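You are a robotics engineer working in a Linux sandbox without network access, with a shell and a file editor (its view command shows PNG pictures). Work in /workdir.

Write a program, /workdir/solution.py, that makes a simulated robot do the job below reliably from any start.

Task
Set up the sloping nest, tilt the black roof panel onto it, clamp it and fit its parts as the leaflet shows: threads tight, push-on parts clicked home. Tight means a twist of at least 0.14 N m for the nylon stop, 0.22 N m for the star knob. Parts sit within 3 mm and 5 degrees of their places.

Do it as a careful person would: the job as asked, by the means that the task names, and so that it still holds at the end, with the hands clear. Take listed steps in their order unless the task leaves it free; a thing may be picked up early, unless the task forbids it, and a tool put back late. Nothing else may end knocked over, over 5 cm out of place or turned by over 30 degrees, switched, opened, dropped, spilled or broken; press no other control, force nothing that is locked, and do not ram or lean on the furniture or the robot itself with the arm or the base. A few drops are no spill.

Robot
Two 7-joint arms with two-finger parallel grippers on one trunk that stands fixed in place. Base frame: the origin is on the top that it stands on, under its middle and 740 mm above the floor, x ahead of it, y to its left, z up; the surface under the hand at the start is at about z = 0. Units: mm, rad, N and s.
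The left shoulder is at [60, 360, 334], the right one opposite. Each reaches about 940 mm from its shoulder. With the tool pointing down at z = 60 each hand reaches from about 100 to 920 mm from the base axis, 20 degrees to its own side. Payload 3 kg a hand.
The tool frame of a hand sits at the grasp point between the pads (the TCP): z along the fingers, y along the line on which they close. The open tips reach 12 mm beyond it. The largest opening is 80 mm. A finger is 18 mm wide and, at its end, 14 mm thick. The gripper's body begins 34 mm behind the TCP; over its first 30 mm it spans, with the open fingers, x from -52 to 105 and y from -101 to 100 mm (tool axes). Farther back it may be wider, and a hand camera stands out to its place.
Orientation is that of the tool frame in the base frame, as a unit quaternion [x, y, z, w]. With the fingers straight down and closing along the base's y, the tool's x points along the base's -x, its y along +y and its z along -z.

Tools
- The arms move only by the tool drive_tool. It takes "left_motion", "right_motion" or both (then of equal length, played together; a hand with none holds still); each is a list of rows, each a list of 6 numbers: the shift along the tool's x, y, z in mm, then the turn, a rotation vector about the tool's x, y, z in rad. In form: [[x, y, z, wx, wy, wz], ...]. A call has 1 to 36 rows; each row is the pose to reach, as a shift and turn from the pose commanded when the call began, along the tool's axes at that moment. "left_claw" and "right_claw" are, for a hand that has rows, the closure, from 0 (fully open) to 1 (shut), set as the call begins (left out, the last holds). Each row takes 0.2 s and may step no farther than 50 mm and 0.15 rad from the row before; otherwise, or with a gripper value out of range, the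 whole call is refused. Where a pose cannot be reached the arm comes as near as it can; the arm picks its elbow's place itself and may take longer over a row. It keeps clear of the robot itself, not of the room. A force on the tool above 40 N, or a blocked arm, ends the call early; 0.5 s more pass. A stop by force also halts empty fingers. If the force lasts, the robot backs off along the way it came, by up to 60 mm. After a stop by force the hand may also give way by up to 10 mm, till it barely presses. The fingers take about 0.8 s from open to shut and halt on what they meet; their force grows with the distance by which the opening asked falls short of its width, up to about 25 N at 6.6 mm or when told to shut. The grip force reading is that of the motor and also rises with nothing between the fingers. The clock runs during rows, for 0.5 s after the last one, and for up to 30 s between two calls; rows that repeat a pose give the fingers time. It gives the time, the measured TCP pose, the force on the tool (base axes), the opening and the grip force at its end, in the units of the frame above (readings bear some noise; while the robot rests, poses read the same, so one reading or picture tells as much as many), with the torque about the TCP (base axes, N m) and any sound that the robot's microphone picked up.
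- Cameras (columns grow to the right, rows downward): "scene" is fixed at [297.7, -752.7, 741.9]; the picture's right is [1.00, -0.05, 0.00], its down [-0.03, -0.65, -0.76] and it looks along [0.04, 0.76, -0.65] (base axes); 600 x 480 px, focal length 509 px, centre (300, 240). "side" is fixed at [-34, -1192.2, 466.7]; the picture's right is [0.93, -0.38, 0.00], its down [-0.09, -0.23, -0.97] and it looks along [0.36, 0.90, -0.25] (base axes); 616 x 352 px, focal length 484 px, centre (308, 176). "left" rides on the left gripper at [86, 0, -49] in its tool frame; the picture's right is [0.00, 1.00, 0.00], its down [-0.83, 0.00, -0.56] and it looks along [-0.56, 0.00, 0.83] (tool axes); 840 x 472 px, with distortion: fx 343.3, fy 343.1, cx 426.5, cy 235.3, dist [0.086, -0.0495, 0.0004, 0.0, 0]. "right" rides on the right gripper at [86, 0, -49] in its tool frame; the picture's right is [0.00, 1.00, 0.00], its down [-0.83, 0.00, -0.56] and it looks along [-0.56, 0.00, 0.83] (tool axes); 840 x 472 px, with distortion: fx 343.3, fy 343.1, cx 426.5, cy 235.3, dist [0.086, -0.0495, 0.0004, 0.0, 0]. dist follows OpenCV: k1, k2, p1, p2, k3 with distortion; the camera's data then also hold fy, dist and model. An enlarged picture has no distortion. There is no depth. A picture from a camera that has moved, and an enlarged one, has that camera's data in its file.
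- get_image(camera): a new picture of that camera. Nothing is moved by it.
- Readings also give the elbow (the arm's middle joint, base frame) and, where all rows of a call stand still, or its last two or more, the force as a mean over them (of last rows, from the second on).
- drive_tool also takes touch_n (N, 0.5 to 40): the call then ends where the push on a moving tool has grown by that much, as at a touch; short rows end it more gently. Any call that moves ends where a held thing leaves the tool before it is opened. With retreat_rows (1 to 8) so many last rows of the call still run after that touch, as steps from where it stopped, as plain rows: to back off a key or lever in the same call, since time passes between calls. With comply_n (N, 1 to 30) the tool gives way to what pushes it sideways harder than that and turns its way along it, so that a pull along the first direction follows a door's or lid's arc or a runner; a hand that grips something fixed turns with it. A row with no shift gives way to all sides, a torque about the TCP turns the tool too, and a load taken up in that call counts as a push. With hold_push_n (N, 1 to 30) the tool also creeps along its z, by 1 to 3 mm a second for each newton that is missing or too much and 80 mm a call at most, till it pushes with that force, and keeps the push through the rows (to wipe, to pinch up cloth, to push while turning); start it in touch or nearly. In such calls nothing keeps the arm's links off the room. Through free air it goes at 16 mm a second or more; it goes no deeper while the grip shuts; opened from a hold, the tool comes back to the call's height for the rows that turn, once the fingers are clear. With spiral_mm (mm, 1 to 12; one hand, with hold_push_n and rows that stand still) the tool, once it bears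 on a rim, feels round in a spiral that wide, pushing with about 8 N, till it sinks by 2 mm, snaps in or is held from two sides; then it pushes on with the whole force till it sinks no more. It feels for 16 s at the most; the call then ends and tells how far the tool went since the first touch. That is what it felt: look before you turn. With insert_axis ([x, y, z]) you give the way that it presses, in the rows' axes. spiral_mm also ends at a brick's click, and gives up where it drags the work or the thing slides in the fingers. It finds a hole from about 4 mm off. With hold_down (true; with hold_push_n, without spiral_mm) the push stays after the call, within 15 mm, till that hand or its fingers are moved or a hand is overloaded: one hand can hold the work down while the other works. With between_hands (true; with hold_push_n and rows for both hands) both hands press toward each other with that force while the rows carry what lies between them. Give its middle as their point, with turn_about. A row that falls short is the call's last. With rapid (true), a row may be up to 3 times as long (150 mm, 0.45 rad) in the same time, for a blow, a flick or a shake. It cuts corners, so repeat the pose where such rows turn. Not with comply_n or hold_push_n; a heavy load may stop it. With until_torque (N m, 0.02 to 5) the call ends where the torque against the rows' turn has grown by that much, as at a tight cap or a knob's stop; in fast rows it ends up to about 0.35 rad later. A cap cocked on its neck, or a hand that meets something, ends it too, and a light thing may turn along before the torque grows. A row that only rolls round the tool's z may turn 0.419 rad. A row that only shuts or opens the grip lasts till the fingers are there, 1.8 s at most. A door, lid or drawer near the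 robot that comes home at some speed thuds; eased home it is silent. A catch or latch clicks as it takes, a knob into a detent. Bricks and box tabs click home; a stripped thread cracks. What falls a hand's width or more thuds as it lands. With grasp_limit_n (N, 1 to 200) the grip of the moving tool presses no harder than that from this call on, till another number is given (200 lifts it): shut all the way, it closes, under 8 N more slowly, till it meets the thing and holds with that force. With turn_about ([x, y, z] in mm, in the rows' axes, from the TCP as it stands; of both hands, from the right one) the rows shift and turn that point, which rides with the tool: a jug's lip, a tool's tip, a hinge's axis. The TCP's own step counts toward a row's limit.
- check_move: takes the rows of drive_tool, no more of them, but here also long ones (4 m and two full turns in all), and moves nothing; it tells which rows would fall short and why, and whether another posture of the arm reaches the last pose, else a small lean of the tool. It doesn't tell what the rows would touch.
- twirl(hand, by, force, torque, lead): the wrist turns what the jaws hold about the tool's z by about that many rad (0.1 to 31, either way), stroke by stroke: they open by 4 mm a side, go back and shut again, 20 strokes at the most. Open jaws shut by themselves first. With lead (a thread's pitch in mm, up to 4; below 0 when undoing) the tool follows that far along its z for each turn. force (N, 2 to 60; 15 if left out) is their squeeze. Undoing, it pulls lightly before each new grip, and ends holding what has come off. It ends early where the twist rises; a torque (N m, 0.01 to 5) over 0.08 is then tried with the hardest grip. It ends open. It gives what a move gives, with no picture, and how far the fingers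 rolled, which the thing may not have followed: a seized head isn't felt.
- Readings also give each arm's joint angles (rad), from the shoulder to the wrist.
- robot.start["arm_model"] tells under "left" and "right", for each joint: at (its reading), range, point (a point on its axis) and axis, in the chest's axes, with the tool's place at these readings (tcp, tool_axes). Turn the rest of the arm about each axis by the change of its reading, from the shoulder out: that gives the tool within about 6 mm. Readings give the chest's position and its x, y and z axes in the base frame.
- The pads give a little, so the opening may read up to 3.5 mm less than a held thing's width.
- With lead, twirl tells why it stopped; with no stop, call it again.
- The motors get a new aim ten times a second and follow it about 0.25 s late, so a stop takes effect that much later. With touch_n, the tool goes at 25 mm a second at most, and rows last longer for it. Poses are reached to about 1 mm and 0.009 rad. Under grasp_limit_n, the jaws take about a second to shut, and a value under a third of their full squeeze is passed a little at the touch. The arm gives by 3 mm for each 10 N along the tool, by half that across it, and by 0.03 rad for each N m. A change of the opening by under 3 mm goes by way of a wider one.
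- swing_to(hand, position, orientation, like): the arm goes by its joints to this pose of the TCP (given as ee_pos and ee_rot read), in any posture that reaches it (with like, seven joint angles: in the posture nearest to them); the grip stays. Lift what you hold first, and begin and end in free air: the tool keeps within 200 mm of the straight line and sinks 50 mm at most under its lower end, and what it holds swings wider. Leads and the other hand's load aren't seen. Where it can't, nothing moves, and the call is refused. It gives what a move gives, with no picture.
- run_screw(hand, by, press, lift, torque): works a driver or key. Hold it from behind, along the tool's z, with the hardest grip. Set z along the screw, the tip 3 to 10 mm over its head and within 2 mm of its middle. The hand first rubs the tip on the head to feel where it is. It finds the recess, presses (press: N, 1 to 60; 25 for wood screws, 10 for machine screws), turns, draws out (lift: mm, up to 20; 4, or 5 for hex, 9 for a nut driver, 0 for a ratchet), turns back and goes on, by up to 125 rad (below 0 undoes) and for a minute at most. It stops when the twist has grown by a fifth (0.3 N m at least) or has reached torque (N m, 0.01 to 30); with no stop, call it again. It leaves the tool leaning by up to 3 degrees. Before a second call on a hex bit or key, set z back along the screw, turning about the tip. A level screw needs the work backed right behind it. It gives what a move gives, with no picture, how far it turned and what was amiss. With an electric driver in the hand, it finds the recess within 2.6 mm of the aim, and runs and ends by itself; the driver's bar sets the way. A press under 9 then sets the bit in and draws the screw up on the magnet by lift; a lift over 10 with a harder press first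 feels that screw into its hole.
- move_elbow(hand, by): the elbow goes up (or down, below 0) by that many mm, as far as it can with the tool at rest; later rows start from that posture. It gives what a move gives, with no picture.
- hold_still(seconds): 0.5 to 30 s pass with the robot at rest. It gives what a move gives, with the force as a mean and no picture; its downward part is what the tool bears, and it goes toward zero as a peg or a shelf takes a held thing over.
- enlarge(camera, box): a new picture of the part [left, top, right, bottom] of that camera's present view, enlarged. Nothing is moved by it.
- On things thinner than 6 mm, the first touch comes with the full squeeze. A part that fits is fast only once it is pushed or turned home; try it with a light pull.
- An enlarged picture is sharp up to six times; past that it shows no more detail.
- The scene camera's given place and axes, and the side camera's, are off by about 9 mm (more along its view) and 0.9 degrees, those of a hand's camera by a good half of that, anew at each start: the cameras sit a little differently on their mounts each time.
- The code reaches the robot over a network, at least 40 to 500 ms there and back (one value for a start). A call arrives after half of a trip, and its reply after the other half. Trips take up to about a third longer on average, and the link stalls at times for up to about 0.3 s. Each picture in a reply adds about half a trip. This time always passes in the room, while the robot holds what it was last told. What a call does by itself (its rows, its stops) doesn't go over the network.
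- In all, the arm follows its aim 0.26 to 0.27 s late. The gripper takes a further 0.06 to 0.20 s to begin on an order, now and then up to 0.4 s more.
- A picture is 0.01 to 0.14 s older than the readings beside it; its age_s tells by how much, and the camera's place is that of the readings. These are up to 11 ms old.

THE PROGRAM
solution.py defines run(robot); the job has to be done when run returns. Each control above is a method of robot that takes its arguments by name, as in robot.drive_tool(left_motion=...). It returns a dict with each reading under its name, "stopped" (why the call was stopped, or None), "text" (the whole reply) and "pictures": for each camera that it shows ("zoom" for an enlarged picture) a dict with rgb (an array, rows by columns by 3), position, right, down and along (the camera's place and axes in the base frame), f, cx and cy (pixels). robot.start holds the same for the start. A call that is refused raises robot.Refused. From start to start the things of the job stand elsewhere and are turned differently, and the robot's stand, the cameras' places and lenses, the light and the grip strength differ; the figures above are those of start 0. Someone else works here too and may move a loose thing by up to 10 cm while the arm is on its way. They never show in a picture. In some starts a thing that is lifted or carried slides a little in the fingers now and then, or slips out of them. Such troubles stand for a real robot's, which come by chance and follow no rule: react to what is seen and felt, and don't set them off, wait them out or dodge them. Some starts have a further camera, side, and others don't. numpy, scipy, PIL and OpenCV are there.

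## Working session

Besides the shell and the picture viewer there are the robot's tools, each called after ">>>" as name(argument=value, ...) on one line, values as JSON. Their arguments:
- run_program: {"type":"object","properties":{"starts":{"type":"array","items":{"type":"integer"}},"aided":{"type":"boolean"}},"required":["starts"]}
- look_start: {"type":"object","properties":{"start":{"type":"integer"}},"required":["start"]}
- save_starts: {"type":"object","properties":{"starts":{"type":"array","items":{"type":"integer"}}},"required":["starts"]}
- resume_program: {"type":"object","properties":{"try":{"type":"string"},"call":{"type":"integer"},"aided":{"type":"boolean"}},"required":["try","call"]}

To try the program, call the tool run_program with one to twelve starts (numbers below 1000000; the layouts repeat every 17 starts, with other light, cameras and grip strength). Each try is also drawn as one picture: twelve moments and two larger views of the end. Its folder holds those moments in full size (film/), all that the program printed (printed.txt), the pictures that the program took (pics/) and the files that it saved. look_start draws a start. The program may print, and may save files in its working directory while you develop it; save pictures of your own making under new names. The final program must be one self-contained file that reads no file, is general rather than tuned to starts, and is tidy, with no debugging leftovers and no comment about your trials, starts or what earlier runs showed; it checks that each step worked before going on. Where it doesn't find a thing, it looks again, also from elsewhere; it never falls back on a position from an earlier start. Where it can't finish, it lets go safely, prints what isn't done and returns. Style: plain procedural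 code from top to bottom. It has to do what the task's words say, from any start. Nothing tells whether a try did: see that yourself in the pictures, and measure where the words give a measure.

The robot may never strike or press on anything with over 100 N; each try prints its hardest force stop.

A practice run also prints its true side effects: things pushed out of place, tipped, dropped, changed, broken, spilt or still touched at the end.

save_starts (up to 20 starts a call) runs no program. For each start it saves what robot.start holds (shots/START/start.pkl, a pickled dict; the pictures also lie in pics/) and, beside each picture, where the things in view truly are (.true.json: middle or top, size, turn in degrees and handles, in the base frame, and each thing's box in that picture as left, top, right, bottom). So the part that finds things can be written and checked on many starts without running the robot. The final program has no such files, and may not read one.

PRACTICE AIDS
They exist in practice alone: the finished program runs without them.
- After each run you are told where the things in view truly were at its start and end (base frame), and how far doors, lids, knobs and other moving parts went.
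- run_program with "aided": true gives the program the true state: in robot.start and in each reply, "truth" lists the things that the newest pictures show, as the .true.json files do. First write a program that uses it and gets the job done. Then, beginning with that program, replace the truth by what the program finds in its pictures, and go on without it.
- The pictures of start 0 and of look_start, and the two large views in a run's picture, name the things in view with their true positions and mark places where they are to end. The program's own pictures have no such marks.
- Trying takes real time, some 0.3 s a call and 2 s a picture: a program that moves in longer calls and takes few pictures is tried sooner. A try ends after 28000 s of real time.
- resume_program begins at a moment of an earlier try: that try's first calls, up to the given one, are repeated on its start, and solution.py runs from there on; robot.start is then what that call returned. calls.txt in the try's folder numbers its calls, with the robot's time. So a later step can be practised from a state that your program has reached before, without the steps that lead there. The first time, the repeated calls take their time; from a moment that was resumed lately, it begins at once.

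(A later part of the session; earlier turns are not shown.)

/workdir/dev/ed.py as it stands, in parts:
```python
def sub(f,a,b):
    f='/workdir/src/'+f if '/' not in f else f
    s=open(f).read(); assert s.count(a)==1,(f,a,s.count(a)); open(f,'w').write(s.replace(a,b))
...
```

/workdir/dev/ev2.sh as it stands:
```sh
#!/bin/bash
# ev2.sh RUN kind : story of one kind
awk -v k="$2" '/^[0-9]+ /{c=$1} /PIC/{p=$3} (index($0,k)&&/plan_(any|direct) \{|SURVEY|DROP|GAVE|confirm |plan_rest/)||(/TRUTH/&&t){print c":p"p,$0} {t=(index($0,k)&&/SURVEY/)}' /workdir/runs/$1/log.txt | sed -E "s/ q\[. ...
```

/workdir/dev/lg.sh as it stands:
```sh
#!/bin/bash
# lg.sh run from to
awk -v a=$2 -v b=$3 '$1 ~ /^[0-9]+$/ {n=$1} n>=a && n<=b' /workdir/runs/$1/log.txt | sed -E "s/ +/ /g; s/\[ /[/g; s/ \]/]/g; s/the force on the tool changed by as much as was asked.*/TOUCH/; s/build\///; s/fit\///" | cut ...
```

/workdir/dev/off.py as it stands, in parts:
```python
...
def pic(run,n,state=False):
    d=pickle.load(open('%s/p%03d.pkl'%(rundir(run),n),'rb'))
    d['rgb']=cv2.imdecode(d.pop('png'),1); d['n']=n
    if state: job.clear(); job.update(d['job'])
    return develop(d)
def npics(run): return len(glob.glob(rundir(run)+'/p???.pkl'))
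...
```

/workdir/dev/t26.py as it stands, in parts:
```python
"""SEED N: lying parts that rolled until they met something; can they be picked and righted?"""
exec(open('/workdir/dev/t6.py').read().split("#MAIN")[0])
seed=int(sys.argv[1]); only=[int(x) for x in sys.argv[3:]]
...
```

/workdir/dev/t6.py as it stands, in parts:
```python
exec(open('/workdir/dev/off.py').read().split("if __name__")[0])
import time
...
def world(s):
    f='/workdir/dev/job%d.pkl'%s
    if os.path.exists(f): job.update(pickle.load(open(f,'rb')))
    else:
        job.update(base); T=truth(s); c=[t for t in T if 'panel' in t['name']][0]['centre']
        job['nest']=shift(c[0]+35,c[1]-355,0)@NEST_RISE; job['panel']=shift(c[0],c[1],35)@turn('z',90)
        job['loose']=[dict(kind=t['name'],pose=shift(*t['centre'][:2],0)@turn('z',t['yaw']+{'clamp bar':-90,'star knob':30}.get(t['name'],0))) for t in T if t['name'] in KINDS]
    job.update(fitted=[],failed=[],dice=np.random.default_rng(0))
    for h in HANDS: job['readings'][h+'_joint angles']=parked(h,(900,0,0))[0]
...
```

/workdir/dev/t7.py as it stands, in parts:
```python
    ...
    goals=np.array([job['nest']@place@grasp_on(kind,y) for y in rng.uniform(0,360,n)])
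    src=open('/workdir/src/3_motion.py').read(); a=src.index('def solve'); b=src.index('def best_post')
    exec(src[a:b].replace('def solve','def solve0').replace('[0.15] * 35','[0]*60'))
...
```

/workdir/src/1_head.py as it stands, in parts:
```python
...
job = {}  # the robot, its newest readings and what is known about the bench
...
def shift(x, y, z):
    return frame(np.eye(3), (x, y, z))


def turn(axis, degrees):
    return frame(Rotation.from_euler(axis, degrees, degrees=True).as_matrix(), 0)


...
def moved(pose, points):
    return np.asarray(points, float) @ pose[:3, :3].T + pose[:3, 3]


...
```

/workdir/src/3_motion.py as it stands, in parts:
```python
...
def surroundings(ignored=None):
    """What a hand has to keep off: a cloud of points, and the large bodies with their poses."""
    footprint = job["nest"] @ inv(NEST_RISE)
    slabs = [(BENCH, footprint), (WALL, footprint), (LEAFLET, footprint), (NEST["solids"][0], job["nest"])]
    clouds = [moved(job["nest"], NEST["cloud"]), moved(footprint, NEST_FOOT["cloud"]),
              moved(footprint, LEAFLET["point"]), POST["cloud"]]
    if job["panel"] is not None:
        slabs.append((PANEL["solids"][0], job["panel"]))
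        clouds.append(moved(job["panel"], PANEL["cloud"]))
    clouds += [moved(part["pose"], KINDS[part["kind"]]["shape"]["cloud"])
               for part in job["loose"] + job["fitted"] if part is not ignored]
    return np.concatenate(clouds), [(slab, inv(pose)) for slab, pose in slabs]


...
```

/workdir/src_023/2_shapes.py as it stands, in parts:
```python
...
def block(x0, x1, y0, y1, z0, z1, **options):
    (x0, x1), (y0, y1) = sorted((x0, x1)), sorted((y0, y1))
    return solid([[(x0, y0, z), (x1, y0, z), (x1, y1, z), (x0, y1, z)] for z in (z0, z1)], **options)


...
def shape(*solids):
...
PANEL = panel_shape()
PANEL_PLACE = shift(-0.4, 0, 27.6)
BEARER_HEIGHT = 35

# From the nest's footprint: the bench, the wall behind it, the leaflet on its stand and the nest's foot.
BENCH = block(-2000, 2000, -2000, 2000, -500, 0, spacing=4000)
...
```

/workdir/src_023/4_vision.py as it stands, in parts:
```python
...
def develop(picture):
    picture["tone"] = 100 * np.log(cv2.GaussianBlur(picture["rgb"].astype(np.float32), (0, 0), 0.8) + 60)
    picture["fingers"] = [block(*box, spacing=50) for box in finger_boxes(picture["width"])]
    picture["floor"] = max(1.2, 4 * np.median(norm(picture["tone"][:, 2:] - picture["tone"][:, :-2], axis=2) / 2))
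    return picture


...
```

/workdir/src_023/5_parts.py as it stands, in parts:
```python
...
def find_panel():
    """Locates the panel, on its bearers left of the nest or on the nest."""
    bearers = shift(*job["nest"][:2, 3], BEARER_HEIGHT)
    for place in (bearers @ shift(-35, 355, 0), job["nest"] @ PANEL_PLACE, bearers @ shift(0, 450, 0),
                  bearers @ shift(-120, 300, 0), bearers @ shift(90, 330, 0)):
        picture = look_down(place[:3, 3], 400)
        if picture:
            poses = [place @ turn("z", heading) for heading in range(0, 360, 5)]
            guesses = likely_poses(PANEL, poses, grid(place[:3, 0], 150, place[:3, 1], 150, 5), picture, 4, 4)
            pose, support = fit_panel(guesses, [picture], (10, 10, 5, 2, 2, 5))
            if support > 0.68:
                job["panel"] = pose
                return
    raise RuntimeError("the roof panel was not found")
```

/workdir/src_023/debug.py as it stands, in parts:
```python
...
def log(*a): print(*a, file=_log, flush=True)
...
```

View /workdir/v/a.png

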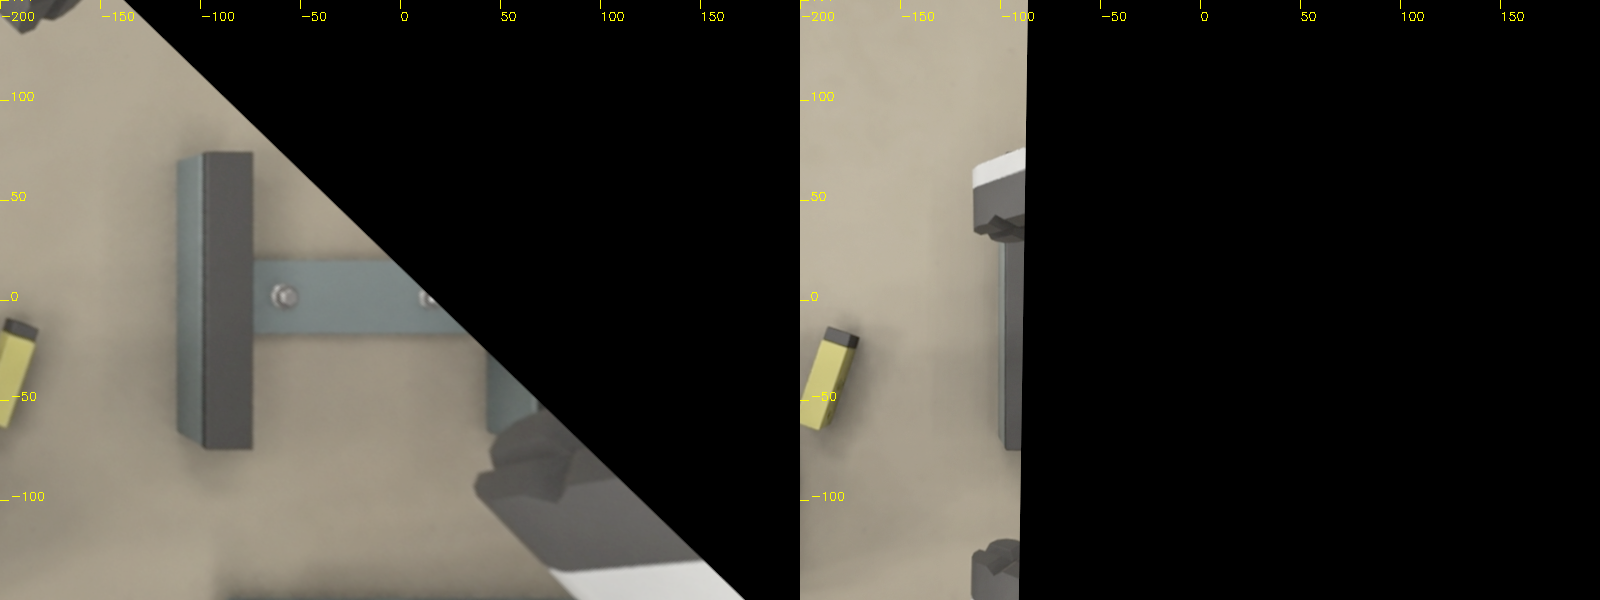

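```bash
cd /workdir; python - <<'E'
exec(open('dev/ed.py').read())
sub('2_shapes.py','''BEARER_HEIGHT = 35
''','''BEARER_HEIGHT = 35
BEARERS = shape(*[block(-75, 75, y - 13, y + 13, -BEARER_HEIGHT, 0, spacing=6) for y in (-86, 86)])  # under the panel
''')
sub('3_motion.py','''        clouds.append(moved(job["panel"], PANEL["cloud"]))
''','''        clouds += [moved(job["panel"], PANEL["cloud"]), moved(job["bearers"], BEARERS["cloud"])]
''')
sub('5_parts.py','''                job["panel"] = pose
                return
''','''                job["panel"], job["bearers"] = pose, job.get("bearers", pose)
                return
''')
sub('/workdir/dev/off.py',"    return develop(d)","    if state and job['nest'] is not None: job.setdefault('bearers',shift(*job['nest'][:2,3]+(-35,355),35)@turn('z',90))\n    return develop(d)")
sub('/workdir/dev/t6.py',"    job.update(fitted=[]","    job.update(bearers=job['panel'],fitted=[]")
E
dev/ev2.sh 025_start213 "clamp bar" 46 70; echo; dev/ev2.sh 025_start213 "star knob"; echo; dev/ev2.sh 025_start213 "rail slider" 5 40
```

```text
695:p104 SURVEY [] 4s [({<[158 412 11] [141 90 -57]>}, np.float64(0.76))]
695:p104 TRUTH [{centre: [153, 416, 11], size: [54, 22, 14], yaw: -109, tilt: 90}, {centre: [358, 276, 148], size: [54, 22, 14], yaw: 90, tilt: 30}]
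695:p104 = plan_any {{<[158 412 11] [141 90 -57]>} left cost 22 grasp <[-7 -12 -2] [55 -23 150]>
699:p105 confirm 0.81 0.81
711:p107 SURVEY [] 4s [({<[145 417 11] [27 -90 133]>}, np.float64(0.75))]
711:p107 TRUTH [{centre: [153, 416, 11], size: [54, 22, 14], yaw: -109, tilt: 90}, {centre: [358, 276, 148], size: [54, 22, 14], yaw: 90, tilt: 30}]
711:p107 = plan_any {{<[145 417 11] [27 -90 133]>} left cost 23 grasp <[6 -28 12] [-98 7 40]>
715:p108 confirm 0.75 0.75
727:p110 SURVEY [] 4s [({<[145 417 11] [23 -90 137]>}, np.float64(0.74))]
727:p110 TRUTH [{centre: [153, 416, 11], size: [54, 22, 14], yaw: -109, tilt: 90}, {centre: [358, 276, 148], size: [54, 22, 14], yaw: 90, tilt: 30}]
727:p110 = plan_any {{<[145 417 11] [23 -90 137]>} left cost 28 grasp <[7 -31 7] [-90 0.6 37]>
731:p111 confirm 0.63 0.65
738:p111 DROP [172 468 111]
747:p113 SURVEY [] 3s [({<[161 451 11] [165 -90 58]>}, np.float64(0.67))]
747:p113 TRUTH [{centre: [167, 457, 11], size: [54, 22, 14], yaw: -46, tilt: 90}, {centre: [358, 276, 148], size: [54, 22, 14], yaw: 90, tilt: 30}]
747:p113 = plan_any {{<[161 451 11] [165 -90 58]>} left cost 4 grasp <[6 -1 19] [180 39 -0]>
751:p114 confirm 0.66 0.64
754:p114 GAVE UP a could not be fitted
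767:p116 SURVEY [] 2s [({<[161 450 11] [161 -90 62]>}, np.float64(0.7))]
767:p116 TRUTH [{centre: [238, -108, 15], size: [35, 32, 29], yaw: -98, tilt: 0}, {centre: [262, -164, 15], size: [35, 32, 29], yaw: -86, tilt: 0}]
1255:p194 = plan_any {{<[161 450 11] [161 -90 62]>} left cost 6 grasp <[6 -1 19] [180 38 0.]>
1262:p195 confirm 0.71 0.71
1274:p197 SURVEY [] 2s [({<[172 460 11] [34 90 -101]>}, np.float64(0.75))]
1274:p197 TRUTH [{centre: [315, 210, 135], size: [16, 44, 36], yaw: 90, tilt: 30}, {centre: [395, -392, 18], size: [16, 44, 36], yaw: 152, tilt: 114}]
1274:p197 = plan_any {{<[172 460 11] [34 90 -101]>} left cost 20 grasp <[-5 -1 1] [0. 74 -0]>

767:p116 = plan_direct {{<[261 -164 0.1] [0. -0 3]>} right cost 5 grasp <[0. 0. 27] [180 -15 30]>
775:p117 confirm 0.76 0.2
804:p119 = plan_direct {{<[237 -108 0.1] [-0 -0 51]>} left cost 4 grasp <[0. 0. 25] [180 0. 150]>
812:p120 confirm 0.73 0.23
823:p120 DROP [240 -107 146]
829:p122 SURVEY [] 2s [({<[194 -51 29] [-180 0. 20]>}, np.float64(0.81))]
829:p122 TRUTH [{centre: [194, -51, 15], size: [35, 32, 29], yaw: 171, tilt: 180}, {centre: [348, 276, 167], size: [35, 32, 29], yaw: -72, tilt: 30}]
829:p122 = plan_any {{<[194 -51 29] [-180 0. 20]>} right cost 5 grasp <[-0 0.1 11] [0. 43 -30]>
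837:p123 confirm 0.61 0.26
842:p124 = plan_rest ({<[167 -107 17] [90 60 -30]>
850:p124 = plan_any {{<[167 -107 17] [90 60 -30]>} left cost 5 grasp <[-5 3 28] [180 61 150]>
859:p125 confirm 0.18 0.19
933:p143 SURVEY [] 12s []
933:p143 TRUTH [{centre: [167, -107, 15], size: [35, 32, 29], yaw: 135, tilt: 62}, {centre: [348, 276, 167], size: [35, 32, 29], yaw: -72, tilt: 30}]
933:p143 GAVE UP a was not found
1034:p164 SURVEY [, rail buffer] 11s [({rail buffer <[385 -246 0.1] [-0 -0 16]>}, np.float64(0.9))]
1034:p164 TRUTH [{centre: [361, -156, 17], size: [16, 16, 34], yaw: -121, tilt: 0}, {centre: [386, -247, 17], size: [16, 16, 34], yaw: -73, tilt: 0}]
1080:p170 SURVEY [, rail buffer] 2s [({<[173 -95 8] [-0 69 -124]>}, np.float64(0.42)), ({rail buffer <[354 -166 0.1] [-0 -0 -5]>}, np.float64(0.89))]
1080:p170 TRUTH [{centre: [355, -166, 17], size: [16, 16, 34], yaw: -113, tilt: 0}, {centre: [290, 208, 119], size: [16, 16, 34], yaw: -163, tilt: 30}]

1127:p176 TRUTH [{centre: [414, -329, 18], size: [16, 44, 36], yaw: -75, tilt: 0}, {centre: [528, -397, 8], size: [16, 44, 36], yaw: -28, tilt: 95}]
1127:p176 = plan_direct {{<[412 -329 0.] [-0 0. 105]>} right cost 4 grasp <[0. 0. 31] [180 0. 90]>
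1131:p177 confirm 0.73 0.25
1148:p179 = plan_any {{<[543 -405 8] [-122 90 30]>} right cost 5 grasp <[-9 -0 22] [180 39 180]>
1155:p180 confirm 0.68 0.36
1161:p181 = plan_direct {{<[340 -180 0.] [0. 0. 120]>} left cost 5 grasp <[0. 0. 38] [-180 -30 -90]>
1161:p181 = plan_rest ({<[340 -180 0.] [0. 0. 120]>
1169:p181 = plan_direct {{<[340 -180 0.] [0. 0. 120]>} left cost 5 grasp <[0. 0. 38] [-180 -30 -90]>
1177:p182 confirm 0.62 0.42
1185:p182 DROP [326 -184 162]
1195:p184 SURVEY [] 16s [({<[428 -198 36] [-180 0. 128]>}, np.float64(0.58))]
1195:p184 TRUTH [{centre: [315, 210, 135], size: [16, 44, 36], yaw: 90, tilt: 30}, {centre: [430, -198, 18], size: [16, 44, 36], yaw: 129, tilt: 180}]
1195:p184 = plan_any {{<[428 -198 36] [-180 0. 128]>} left cost 8 grasp <[0. -5 -0] [0. 54 90]>
1203:p185 confirm 0.93 0.61
1211:p186 = plan_rest ({<[409 -364 22] [-90 -0 150]>
1219:p186 = plan_any {{<[409 -364 22] [-90 -0 150]>} right cost 3 grasp <[-0 1 40] [180 45 -90]>
1227:p187 confirm 0.18 0.19
1255:p194 SURVEY [] 47s [({<[143 367 22] [90 -0 -153]>}, np.float64(0.4))]
1255:p194 TRUTH [{centre: [315, 210, 135], size: [16, 44, 36], yaw: 90, tilt: 30}, {centre: [395, -392, 18], size: [16, 44, 36], yaw: 152, tilt: 114}]
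1296:p199 GAVE UP a lies where no hand can take it
```

```bash
cd /workdir; dev/ev2.sh 025_start209 "rest pad" | tail -22 | head -14; echo;  dev/ev2.sh 025_start214 "rest pad" 1 24; echo; dev/ev2.sh 025_start214 "motor"; echo; grep -ho "tilt.: [0-9]*" runs/0*/log.txt | sort | uniq -c | awk '{printf "%s:%s ",$3,$1}'; python - <<'E'
import re,glob,collections
c=collections.Counter()
for f in glob.glob('/workdir/runs/0*/log.txt'):
    for m in set(re.findall(r"'centre': \[([^\]]*)\], 'size': \[([^\]]*)\], 'yaw': \S+ 'tilt': (\d+)",open(f).read())):
        z=float(m[0].split(',')[2])
        if z<62 and int(m[2])>2: c[(m[1],int(m[2]),z)]+=1
print()
for k in sorted(c): print(k,c[k],end='; ')
E
```

```text
235:p43 TRUTH [{centre: [473, -60, 157], size: [28, 28, 22], yaw: -2, tilt: 30}, {centre: [165, -22, 14], size: [28, 28, 22], yaw: -60, tilt: 90}, {centre: [192, 114, 14]
235:p43 = plan_any {{<[169 -14 14] [-90 30 120]>} left cost 8 grasp <[-2 -4 18] [180 72 -120]>
239:p44 confirm 0.64 0.5
246:p45 = plan_rest ({<[154 9 14] [-90 30 -150]>
252:p45 = plan_any {{<[195 103 14] [7 90 119]>} right cost 5 grasp <[-4 0. 16] [180 53 180]>
259:p46 confirm 0.85 0.68
266:p47 = plan_direct {{<[240 60 0.1] [0. 0. 60]>} right cost 3 grasp <[0. 0. 16] [180 0. 105]>
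266:p47 = plan_rest ({<[240 60 0.1] [0. 0. 60]>
273:p47 = plan_direct {{<[240 60 0.1] [0. 0. 60]>} right cost 3 grasp <[0. 0. 16] [180 0. 105]>
277:p48 confirm 0.93 0.66
293:p50 = plan_any {{<[154 9 14] [-90 30 -150]>} left cost 5 grasp <[-2 -3 17] [180 48 -120]>
300:p51 confirm 0.87 0.61
308:p52 = plan_direct {{<[180 60 0.1] [0. 0. 30]>} right cost 3 grasp <[0. 0. 16] [180 0. 15]>
308:p52 = plan_rest ({<[180 60 0.1] [0. 0. 30]>

72:p19 = plan_direct {{<[192 75 0.1] [-0 -0 8]>} right cost 3 grasp <[0. 0. 16] [180 0. 180]>
77:p20 confirm 0.92 0.65
84:p20 DROP [193 74 152]
93:p22 SURVEY [] 1s [({<[243 206 14] [179 90 30]>}, np.float64(0.74))]
93:p22 TRUTH [{centre: [138, 176, 11], size: [28, 28, 22], yaw: -70, tilt: 0}, {centre: [197, 262, 11], size: [28, 28, 22], yaw: -105, tilt: 0}, {centre: [218, 155, 11], 
93:p22 = plan_direct {{<[137 175 0.1] [-0 -0 9]>} right cost 3 grasp <[0. 0. 16] [-180 0. -135]>
98:p23 confirm 0.93 0.65
134:p30 SURVEY [] 5s [({<[-68 -112 14] [-179 90 160]>}, np.float64(0.67))]
134:p30 TRUTH [{centre: [-58, -116, 14], size: [28, 28, 22], yaw: -110, tilt: 90}, {centre: [197, 262, 11], size: [28, 28, 22], yaw: -105, tilt: 0}, {centre: [218, 155, 1
134:p30 = plan_direct {{<[196 261 0.1] [0. -0 1]>} right cost 4 grasp <[0. 0. 24] [180 0. -45]>
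139:p31 confirm 0.87 0.67
157:p33 = plan_direct {{<[218 155 0.1] [0. -0 10]>} right cost 4 grasp <[0. 0. 24] [-180 15 -165]>
162:p34 confirm 0.86 0.67
182:p36 = plan_any {{<[243 206 14] [179 90 30]>} right cost 5 grasp <[-4 -0 10] [180 40 180]>
187:p37 confirm 0.8 0.62
195:p37 DROP [208 191 181]
203:p39 SURVEY [] 1s [({<[51 31 22] [180 0. -1]>}, np.float64(0.49))]
203:p39 TRUTH [{centre: [-58, -116, 14], size: [28, 28, 22], yaw: -110, tilt: 90}, {centre: [423, 210, 157], size: [28, 28, 22], yaw: -117, tilt: 30}, {centre: [423, -10,
203:p39 = plan_any {{<[-68 -112 14] [-179 90 160]>} right cost 4 grasp <[-9 -0 10] [-89 0.3 -79]>
213:p40 confirm 0.81 0.61
219:p41 = plan_rest ({<[609 -314 14] [-90 79 120]>
228:p42 = plan_rest ({<[605 -310 14] [-90 79 150]>
235:p43 = plan_rest ({<[600 -309 14] [90 60 0.3]>
242:p44 = plan_rest ({<[594 -310 14] [90 15 30]>

2323:p406 = plan_direct {{<[506 -175 0.1] [-0 -0 -11]>} right cost 4 grasp <[0. -16 27] [180 0. -90]>
2330:p407 confirm 0.63 0.34
2339:p407 DROP [505 -190 152]
2417:p425 SURVEY [rest pad,] 131s [({<[274 396 22] [-148 90 32]>}, np.float64(0.5))]
2417:p425 TRUTH []
2417:p425 = plan_any {{<[274 396 22] [-148 90 32]>} left cost 5 grasp <[-2 -59 16] [89 -0 136]>
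2424:p426 confirm 0.38 0.22
2497:p444 SURVEY [rest pad,] 66s [({<[319 447 22] [173 90 -95]>}, np.float64(0.56))]
2497:p444 TRUTH []
2497:p444 = plan_any {{<[319 447 22] [173 90 -95]>} left cost 6 grasp <[-11 -57 16] [-89 0.2 -52]>
2504:p445 confirm 0.22 0.22
2576:p463 SURVEY [rest pad,] 196s [({<[507 -47 88] [90 -0 -89]>}, np.float64(0.39))]
2576:p463 TRUTH []
2576:p463 GAVE UP a lies where no hand can take it

0:76 114:2 158:1 180:20 30:122 62:1 66:3 90:54 95:20 
('16.0, 16.0, 34.0', 90, 8.0) 3; ('16.0, 16.0, 34.0', 180, 17.0) 1; ('16.0, 44.0, 36.0', 95, 8.0) 8; ('16.0, 44.0, 36.0', 114, 18.0) 1; ('16.0, 44.0, 36.0', 180, 18.0) 1; ('19.0, 19.0, 34.0', 90, 10.0) 1; ('24.0, 24.0, 52.0', 90, 12.0) 10; ('28.0, 28.0, 22.0', 90, -726.0) 1; ('28.0, 28.0, 22.0', 90, 14.0) 8; ('28.0, 28.0, 22.0', 158, 15.0) 1; ('28.0, 28.0, 22.0', 180, 11.0) 7; ('35.0, 32.0, 29.0', 62, 15.0) 1; ('35.0, 32.0, 29.0', 66, 15.0) 3; ('35.0, 32.0, 29.0', 90, -724.0) 1; ('35.0, 32.0, 29.0', 90, 16.0) 3; ('35.0, 32.0, 29.0', 180, 15.0) 3; ('54.0, 22.0, 14.0', 90, 11.0) 3; ('54.0, 22.0, 14.0', 180, 7.0) 3; 
```

```bash
cd /workdir; dev/lg.sh 025_start214 219 236 200 | cut -c1-230; dev/ev2.sh 025_start209 "rest pad" | grep -B5 GAVE; grep -A1 "SURVEY \['rest pad'\]" runs/025_start209/log.txt | head -2 | cut -c1-400; python dev/off.py 025_start214 3 0.62 408 409 412 ; cp v/a.png v/b.png; python dev/off.py 025_start213 2 0.8 125 187
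```

```text
219 PIC 41 fit/set_down/in_hand
 = plan_rest ({rest pad <[609.5 -314.5 14.] [-90.3 79.1 120.]>}, <[601. -320.6 22.8] [180. 0. 120.]>, [0.09 0.39 -0.01 2.25 0.01 0.51 1.11]) 1.0s
220 437.0 set_down/travel/swing/swing_once r [-580.6 -265.2 479.8] F [0.3 0.2 1.2] M [0.01 -0.03 -0.02] w 21.9 21.9 
221 439.0 set_down/travel/swing/swing_once r [-368.5 93.2 834.4] F [0.4 -0.2 -0.2] M [-0.02 0. -0.03] w 21.9 21.7 
222 set_down/travel/swing/swing_once swing_to REFUSED it found no way there; nothing moved [-11.37 232.31 836.11] [1.45 -0.16 0.39 1.56 1.6 -0.14 0.24]
222 441.0 set_down/travel/swing/swing_once r [-321.6 129.7 833.6] F [0. -0.2 -0.3] M [0.01 -0.03 0.] w 21.9 21.9 ["right hand out of reach, approached as far as the arm can: row 4 (row 4: the arm woul
223 442.4 set_down/travel/drive r {'touch_n': 10} [-317.3 123.7 842.] F [0.5 -0.1 0.] M [0.01 -0.01 -0.01] w 21.9 22.2 ["right hand out of reach, approached as far as the arm can: row 3 (row 3: the ar
224 set_down/travel/swing/swing_once swing_to REFUSED it found no way there; nothing moved [133.91 263.41 793.78] [0.76 -0.2 0.6 1.6 0.38 0.52 1.25]
224 443.9 set_down/travel/swing/swing_once r [-317.2 123.7 842.] F [0.4 -0.5 0.6] M [-0.01 0. -0.01] w 21.9 22.2 ["right hand out of reach, approached as far as the arm can: row 1 (row 1: the arm woul
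225 444.9 set_down/travel/drive r {'touch_n': 10} [-317.2 123.7 842.] F [-0.1 0. 0.5] M [-0. 0. 0.04] w 21.9 22.3 ["right hand out of reach, approached as far as the arm can: row 1 (row 1: the arm wou
226 set_down/travel/swing/swing_once swing_to REFUSED it found no way there; nothing moved [-132.72 194.9 908.8] [0.97 -0.26 0.83 1.48 1.3 0.21 0.68]
226 446.4 set_down/travel/swing/swing_once r [-317.2 123.7 842.] F [-0.9 -0.4 0.2] M [-0.04 0.03 0.01] w 21.9 22.0 ["right hand out of reach, approached as far as the arm can: row 1 (row 1: the arm wo
227 447.4 set_down/travel/drive r {'touch_n': 10} [-317.2 123.7 842.] F [-0.8 -0.5 -1.2] M [0.01 0.02 0.01] w 21.9 22.3 ["right hand out of reach, approached as far as the arm can: row 1 (row 1: the a
228 PIC 42 fit/set_down/in_hand
 = plan_rest ({rest pad <[605.4 -310.5 14.] [-90.3 79.1 150.]>}, <[600.8 -320.7 22.8] [180. 0. 150.]>, [0.08 0.39 -0.01 2.25 0. 0.51 0.59]) 0.9s
229 set_down/travel/swing/swing_once swing_to REFUSED it found no way there; nothing moved [-168.85 63.77 1044.58] [1.18 -0.31 0.75 1.31 1.14 0.04 0.72]
229 450.5 set_down/travel/swing/swing_once r [-317.2 123.7 842.] F [0.4 -0.2 -0.4] M [-0.02 -0.02 -0.01] w 21.9 22.3 ["right hand out of reach, approached as far as the arm can: row 1 (row 1: the arm 
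230 451.5 set_down/travel/drive r {'touch_n': 10} [-317.2 123.7 842.] F [0.9 -0.6 -0.1] M [0.01 0.01 -0.] w 21.9 21.9 ["right hand out of reach, approached as far as the arm can: row 1 (row 1: the arm
231 set_down/travel/swing/swing_once swing_to REFUSED it found no way there; nothing moved [112.21 220.83 900.35] [0.97 -0.18 0.58 1.52 1.24 -0.05 0.6]
231 452.9 set_down/travel/swing/swing_once r [-317.2 123.7 842.] F [-0.1 0.6 -1.] M [0.02 -0.02 0.01] w 21.9 22.4 ["right hand out of reach, approached as far as the arm can: row 1 (row 1: the arm wou
232 453.9 set_down/travel/drive r {'touch_n': 10} [-317.2 123.7 842.] F [-0.1 0. -0.7] M [-0. 0.02 -0.01] w 21.9 22.0 ["right hand out of reach, approached as far as the arm can: row 1 (row 1: the arm
233 set_down/travel/swing/swing_once swing_to REFUSED it found no way there; nothing moved [16.4 216.12 875.09] [1. -0.3 0.54 1.62 0.96 0.33 0.55]
233 455.4 set_down/travel/swing/swing_once r [-317.2 123.7 842.] F [0.2 0.4 0.6] M [-0.01 0.01 0.] w 21.9 22.3 ["right hand out of reach, approached as far as the arm can: row 1 (row 1: the arm would 
234 456.4 set_down/travel/drive r {'touch_n': 10} [-316.9 123. 843.] F [-1.3 -0.3 -0.4] M [-0.01 -0.01 0.] w 21.9 21.6 ["right hand out of reach, approached as far as the arm can: row 1 (row 1: the ar
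235 PIC 43 fit/set_down/in_hand
 = plan_rest ({rest pad <[600. -309.1 14.] [90.1 60.4 0.3]>}, <[601.2 -319.8 22.9] [180. 0. 180.]>, [0.07 0.39 -0. 2.25 0. 0.51 0.07]) 1.0s
236 set_down/travel/swing/swing_once swing_to REFUSED it found no way there; nothing moved [-33.85 229.08 875.36] [1.2 -0.2 0.56 1.6 0.94 0.03 0.24]
236 459.8 set_down/travel/swing/swing_once r [-316.9 123. 842.9] F [0.3 -1.5 -0.4] M [-0.02 0.04 0.01] w 21.9 21.5 ["right hand out of reach, approached as far as the arm can: row 1 (row 1: the arm wo
315:p52 = plan_direct {{<[180 60 0.1] [0. 0. 30]>} right cost 3 grasp <[0. 0. 16] [180 0. 15]>
322:p53 confirm 0.93 0.67
333:p53 DROP [179 56 141]
399:p71 SURVEY [] 10s []
399:p71 TRUTH [{centre: [473, -60, 157], size: [28, 28, 22], yaw: -2, tilt: 30}, {centre: [259, -11, 11], size: [28, 28, 22], yaw: -121, tilt: 0}, {centre: [369, 160, 97]
399:p71 GAVE UP a was not found
   SURVEY ['rest pad'] 2s [('{rest pad <[208.7  -2.8  22. ] [180.   -0.    9.7]>}', np.float64(0.95))]
   TRUTH [{'centre': [272.0, 195.0, 11.0], 'size': [28.0, 28.0, 22.0], 'yaw': -80.0, 'tilt': 0}, {'centre': [209.0, -3.0, 11.0], 'size': [28.0, 28.0, 22.0], 'yaw': 167.0, 'tilt': 180}, {'centre': [267.0, 145.0, 11.0], 'size': [28.0, 28.0, 22.0], 'yaw': -71.0, 'tilt': 0}, {'centre': [288.0, 61.0, 11.0], 'size': [28.0, 28.0, 22.0], 'yaw': -110.0, 'tilt': 0}]
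```

View /workdir/v/b.png

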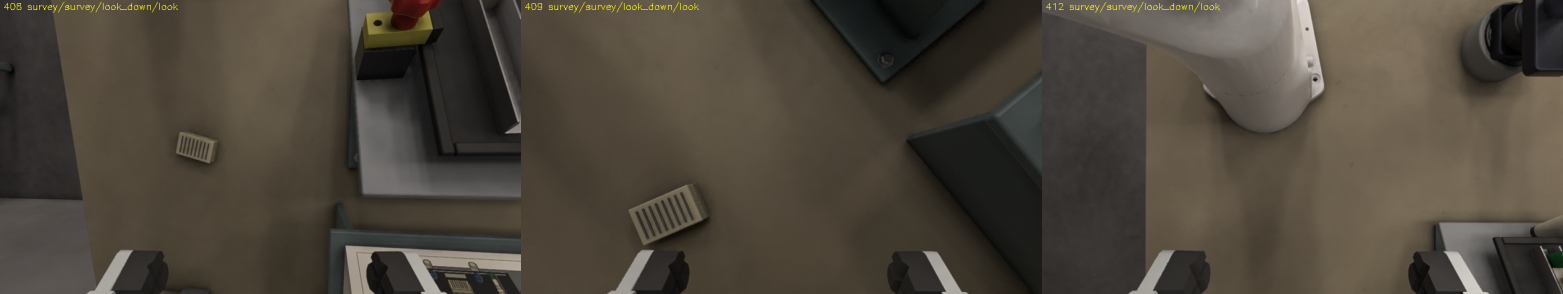

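```bash
cd /workdir && ls && wc -l src/* && cat mk.sh && cat src/1_head.py src/2_shapes.py
```

```text
__pycache__
dev
mk.sh
mkr.sh
pics
runs
shots
solution.py
src
src_017
src_021
src_023
start0
v
    65 src/1_head.py
   178 src/2_shapes.py
   344 src/3_motion.py
   277 src/4_vision.py
   205 src/5_parts.py
   305 src/6_grasps.py
   310 src/7_handling.py
    83 src/8_panel.py
    59 src/9_run.py
    53 src/debug.py
     1 src/t_all.py
    46 src/t_stress.py
     8 src/t_survey.py
    20 src/t_x.py
  1954 total
#!/bin/bash
# usage: mk.sh test_file   (dev build)   |  mk.sh final
cd /workdir/src
if [ "$1" = final ]; then cat [0-9]_*.py > ../solution.py; else cat [0-9]_*.py $1 debug.py > ../solution.py; fi
python -m py_compile ../solution.py && python -m pyflakes ../solution.py 2>/dev/null | head
"""Builds the sunroof module in the order of its leaflet.

Everything is located by fitting its known shape to the edges in the hand cameras' pictures.
Poses are 4 x 4 matrices in the base frame; lengths are in mm and angles in degrees unless noted.
"""
from itertools import product

import cv2
import numpy as np
from numpy.linalg import inv, norm
from scipy.optimize import least_squares
from scipy.spatial import KDTree
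from scipy.spatial.transform import Rotation

HANDS = ("left", "right")
job = {}  # the robot, its newest readings and what is known about the bench


# ---------------------------------------------------------------- poses

def unit(v):
    return v / np.maximum(norm(v, axis=-1, keepdims=True), 1e-9)


def frame(axes, origin):
    pose = np.eye(4)
    pose[:3, :3], pose[:3, 3] = axes, origin
    return pose


def shift(x, y, z):
    return frame(np.eye(3), (x, y, z))


def turn(axis, degrees):
    return frame(Rotation.from_euler(axis, degrees, degrees=True).as_matrix(), 0)


def from_row(row):
    """The pose for a shift and a rotation vector (rad)."""
    return frame(Rotation.from_rotvec(row[3:]).as_matrix(), row[:3])


def to_row(pose):
    return np.r_[pose[:3, 3], Rotation.from_matrix(pose[:3, :3]).as_rotvec()]


def moved(pose, points):
    return np.asarray(points, float) @ pose[:3, :3].T + pose[:3, 3]


def apart(a, b):
    """Distance and angle between two poses."""
    row = to_row(inv(a) @ b)
    return norm(row[:3]), np.degrees(norm(row[3:]))


def lean(a, b):
    """Angle between the z axes of two poses."""
    return np.degrees(np.arccos(np.clip(a[:3, 2] @ b[:3, 2], -1, 1)))


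DOWN = turn("y", 180)


# ---------------------------------------------------------------- shapes

def solid(rings, spacing=3.0, foot=True, weight=1.0):
    """A convex body through stacked anticlockwise rings: samples on its edges, and its faces."""
    rings = np.array(rings, float)
    onward = np.roll(rings, -1, 1)
    walls = unit(np.cross(onward[:-1] - rings[:-1], rings[1:] - rings[:-1]))
    lid = np.tile(unit(rings[-1].mean(0) - rings[0].mean(0)), (1, rings.shape[1], 1))
    faces = np.concatenate([-lid, walls, lid])
    first = 0 if foot else 1
    tails = np.concatenate([rings[first:], rings[:-1]]).reshape(-1, 3)
    edges = np.concatenate([onward[first:], rings[1:]]).reshape(-1, 3) - tails
    face_a = np.concatenate([faces[first:-1], walls]).reshape(-1, 3)
    face_b = np.concatenate([faces[first + 1:], np.roll(walls, 1, 1)]).reshape(-1, 3)
    length = norm(edges, axis=1)
    count = np.ceil(length / spacing).astype(int)
    i = np.repeat(np.arange(len(tails)), count)
    share = np.concatenate([(np.arange(n) + 0.5) / n for n in count])[:, None]
    normals = np.concatenate([walls.reshape(-1, 3), -lid[0, :1], lid[0, :1]])
    anchors = np.concatenate([rings[:-1].reshape(-1, 3), rings[0, :1], rings[-1, :1]])
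    return dict(point=tails[i] + share * edges[i], way=unit(edges)[i], face_a=face_a[i], face_b=face_b[i],
                weight=weight * (length / count / spacing)[i], corners=rings.reshape(-1, 3),
                normals=normals, offsets=(normals * anchors).sum(1))


def block(x0, x1, y0, y1, z0, z1, **options):
    (x0, x1), (y0, y1) = sorted((x0, x1)), sorted((y0, y1))
    return solid([[(x0, y0, z), (x1, y0, z), (x1, y1, z), (x0, y1, z)] for z in (z0, z1)], **options)


def lathe(profile, x=0, y=0, sides=24, lobes=0.0, pose=np.eye(4), **options):
    """A turned body from (radius, height) pairs; lobes makes it a six-pointed star."""
    a = np.arange(sides) * 2 * np.pi / sides
    wave = lobes * np.cos(6 * a)
    return solid([moved(pose, np.c_[x + (r + wave) * np.cos(a), y + (r + wave) * np.sin(a), np.full(sides, z)])
                  for r, z in profile], **options)


def circle(radius, z, x=0, y=0):
    """The rim of a hole or inlay, in an upper face or, at z = 0, in the underside."""
    return lathe([(radius, z), (radius, z + 0.1)], x, y, foot=False, pose=np.eye(4) if z else DOWN)


def pin(x, y, radius, z0, z1):
    return lathe([(radius, z0), (radius, z1 - 1.2), (radius - 1, z1)], x, y, 12, foot=False, weight=0.4)


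def shape(*solids):
    whole = {key: np.concatenate([s[key] for s in solids]) for key in ("point", "way", "face_a", "face_b", "weight")}
    whole["sharp"] = (whole["face_a"] * whole["face_b"]).sum(1) < 0.8
    whole["cloud"] = whole["point"][np.unique(np.round(whole["point"] / 4), axis=0, return_index=True)[1]]
    whole["middle"] = (whole["point"].min(0) + whole["point"].max(0)) / 2
    whole["size"] = norm(whole["cloud"] - whole["middle"], axis=1).max()
    whole["inner"] = 0.7 * whole["cloud"] + 0.3 * whole["middle"]
    whole["solids"] = solids
    return whole


def outside(body, points):
    """How far points are outside a convex body; below 0 inside it."""
    return (points @ body["normals"].T - body["offsets"]).max(1)


def nest_shape():
    """x runs up the slope, y to the left and z off the plate, from midway between the pad pins."""
    solids = [block(-133.8, 124.6, -204, 204, -10, 0, spacing=8, foot=False),
              block(-128.2, -111.8, -42.7, 42.7, 0, 0.3, foot=False)]
    for s in (-1, 1):
        for x in (-60, 60):
            solids += [lathe([(11.8, 0), (11.8, 5.3)], x, s * 110, 6, foot=False), pin(x, s * 110, 4, 5.3, 16)]
        solids += [lathe([(12, 0), (12, 5.2)], -117.7, s * 70), pin(-117.7, s * 70, 4, 5.2, 15.5),
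                   block(-13.7, 13.7, s * 162, s * 202.6, 0, 35.1),
                   pin(0, s * 176, 4, 35.1, 60.1), pin(0, s * 194, 2.5, 35.1, 43.7)]
    return shape(*solids)


def panel_shape():
    """Axes as the panel lies on the nest, from the middle of its underside."""
    solids = [block(-105, 105, -160, 160, 0, 4, spacing=8, weight=0),
              block(-89.4, -74.7, -30.4, 30.4, 4, 4.4, foot=False), block(-52, -14, -30, 30, 4, 6, foot=False),
              block(22, 72, -56, 58, 4, 6, foot=False), pin(47, 36, 5, 6, 16.6), pin(47, 16, 2.5, 6, 13.4)]
    for s in (-1, 1):
        solids += [block(-105, 105, s * 152.3, s * 160, 0, 6, spacing=8),
                   block(s * 97.3, s * 105, -152.3, 152.3, 0, 6, spacing=8),
                   block(-90, 90, s * 98.2, s * 100.2, 4, 21, spacing=6, foot=False, weight=0.5),
                   block(-90, 90, s * 119.8, s * 121.8, 4, 21, spacing=6, foot=False, weight=0.5),
                   block(-19, 72, s * 91, s * 95, 4, 9, weight=0),
                   lathe([(9, 4), (9, 6)], -72, s * 66, foot=False),
                   pin(-72, s * 66, 4, 6, 16), pin(-74, s * 110, 3, 6, 16), pin(-33, s * 17, 3, 6, 15)]
    return shape(*solids)


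NEST = nest_shape()
NEST_RISE = shift(0, 0, 112.4) @ turn("y", -30)  # from the nest's footprint to its plate
PANEL = panel_shape()
PANEL_PLACE = shift(-0.4, 0, 27.6)
BEARER_HEIGHT = 35
BEARERS = shape(*[block(-75, 75, y - 13, y + 13, -BEARER_HEIGHT, 0, spacing=6) for y in (-86, 86)])  # under the panel

# From the nest's footprint: the bench, the wall behind it, the leaflet on its stand and the nest's foot.
BENCH = block(-2000, 2000, -2000, 2000, -500, 0, spacing=4000)
WALL = block(390, 900, -2000, 2000, 0, 2000, spacing=4000)
LEAFLET = solid([[(x, y, z) for x, z in ((165, 0), (165, 112), (345, 395), (600, 395), (600, 0))]
                 for y in (-235, 235)], spacing=12)
NEST_FOOT = shape(block(-108, 122, -190, 190, 0, 12, spacing=6), block(90, 100, -165, 165, 0, 150, spacing=6))

# The foot of the robot's post, and the columns of its two arms.
POST = shape(lathe([(48, 0), (48, 40)], spacing=6), block(-60, 60, -28, 28, 88, 112, spacing=6))
TRUNK = [*POST["solids"], *[block(-95, 85, y - 95, y + 95, 0, 25, spacing=20) for y in (-360, 360)],
         *[lathe([(72, 0), (58, 400)], 60, y, 12, spacing=20) for y in (-360, 360)]]

# Balls (x, y, z, radius) round the post and the columns, which the robot will not enter.
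KEPT_FREE = np.array([(4 - 0.31 * z, 0, z, 52) for z in range(0, 700, 50)]
                     + [(60, y, z, r) for y in (-360, 360) for z, r in ((30, 99), (85, 99), (135, 99), (230, 72))])
SELF_MARGIN = 14  # how near the robot lets its moving links come to each other

# Tool frame: the gripper's body, wrist and its nose, counterweight, camera and camera boom as x, y and z ranges.
HAND_BODY = [(-20, 20, -102, 102, -108, -34), (-44, 44, -30, 30, -165, -104), (-27, 27, -88, 88, -158, -104),
             (-54, -20, -20, 20, -92, -50), (66, 105, -17, 17, -94, -56), (20, 70, -8, 8, -104, -74)]

ROUND = range(0, 360, 15)
PITCH = 1.25  # of the studs' threads
BENCH_COLOUR = (-52, 25, 0.08, 0.3, 0)

# A part's origin is where its underside meets its place; the fingers close along its x.
#   colour: hue and its spread, least and most saturation (against the nest's grey), least lightness
#   grip: the y at which the fingers hold it, and the heights that they may choose from, best first
#   alike: the turns about z that leave it the same
#   entry: how far above its place it first meets anything
#   snaps, torque: whether it clicks home, and the twist (N m) that tightens its thread
KINDS = {
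    "rest pad": dict(
        shape=shape(lathe([(14, 0), (14, 20), (12.2, 22)]), circle(4.6, 0)),
        colour=(-26, 11, 0.35, 3, 0), grip=(0, (16, 24)), alike=ROUND, entry=11, snaps=True),
    "nylon stop": dict(
        shape=shape(lathe([(12, 0), (12, 48.8), (9.2, 52)]), circle(4.6, 0)),
        colour=(-55, 70, 0.02, 0.24, 0.85), grip=(0, (26, 38, 51)), alike=ROUND, entry=11, torque=0.2),
    "clamp bar": dict(
        shape=shape(block(-11, 11, -20, 26, 0, 14), block(-11, 11, -28, -20, 0, 14), circle(4.8, 14),
                    circle(3.3, 14, y=18), circle(5.4, 0), circle(3.9, 0, y=18)),
        colour=(-84, 14, 0.3, 3, 0), grip=(-1, (15, 19)), alike=(0,), entry=26),
    "star knob": dict(
        shape=shape(lathe([(9.2, 0), (9.2, 17)]), circle(6, 29.2), circle(4.6, 0),
                    lathe([(15.9, 17), (15.9, 27.6), (14.4, 29.1)], sides=48, lobes=-1.5)),
        colour=(-3, 12, 0.3, 3, 0), grip=(0, (25, 31)), alike=range(0, 360, 60), entry=12, torque=0.3),
    "rail buffer": dict(
        shape=shape(lathe([(8, 0), (8, 32), (6, 34)]), circle(3.6, 0)),
        colour=(-144, 25, 0.3, 3, 0), grip=(0, (30, 36)), alike=ROUND, entry=16, snaps=True),
    "rail slider": dict(
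        shape=shape(block(-8, 8, -22, 22, 0, 14.2), block(-6, 6, -11.6, 11.6, 14.2, 36, foot=False)),
        colour=(-55, 70, 0.02, 0.24, 0.85), grip=(0, (31, 38)), alike=(0, 180), entry=16),
    "drain spout": dict(
        shape=shape(lathe([(9.5, 0), (9.5, 16)]), lathe([(6.2, 16), (6.2, 21)]), lathe([(7.5, 21), (6.1, 27)]),
                    lathe([(7.5, 27), (5.9, 34)]), circle(4.2, 34), circle(4.6, 0)),
        colour=(125, 35, 0.15, 3, 0), grip=(0, (15.5, 20.5)), alike=ROUND, entry=11, snaps=True),
    "motor": dict(
        shape=shape(block(-22, 22, -28, 20, 0, 27.8), lathe([(15.3, 27.8), (15.3, 32.2)]),
                    lathe([(16, 28), (16, 82), (14, 84)], pose=shift(0, 0, 16) @ turn("x", 90), foot=False),
                    lathe([(6, 84), (6, 88)], pose=shift(0, 0, 16) @ turn("x", 90), foot=False),
                    circle(5.6, 0), circle(3.4, 0, y=-20)),
        colour=(0, 180, 0, 0.13, 0), grip=(-16, (17, 27)), alike=(0,), entry=12, snaps=True),
    "control box": dict(
        shape=shape(block(-17, 17, -28, 28, 0, 22), circle(3.6, 0, y=-17), circle(3.6, 0, y=17),
                    *[block(-13, 13, y - 1, y + 1, 22, 22.6, foot=False, weight=0.3) for y in range(-21, 22, 6)]),
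        colour=(-58, 35, 0.08, 0.35, 0), grip=(0, (16, 24)), alike=(0, 180), entry=10, snaps=True),
}

# The leaflet's steps on the nest and on the panel: each part with its place there.
NEST_STEPS = ([("rest pad", shift(x, y, 5.8)) for x in (60, -60) for y in (110, -110)]
              + [("nylon stop", shift(-117.7, y, 5.8)) for y in (70, -70)])
CLAMP_STEPS = ([("clamp bar", turn("z", side) @ shift(0, 176, 35.1)) for side in (0, 180)]
               + [("star knob", shift(0, y, 49.1)) for y in (176, -176)])
PANEL_STEPS = ([("rail buffer", shift(-74, y, 6)) for y in (110, -110)]
               + [("rail slider", shift(-43.4, y, 6) @ turn("z", 90)) for y in (110, -110)]
               + [("drain spout", shift(-72, y, 6)) for y in (66, -66)]
               + [("motor", shift(47, 36, 6)), ("control box", shift(-33, 0, 6))])
```

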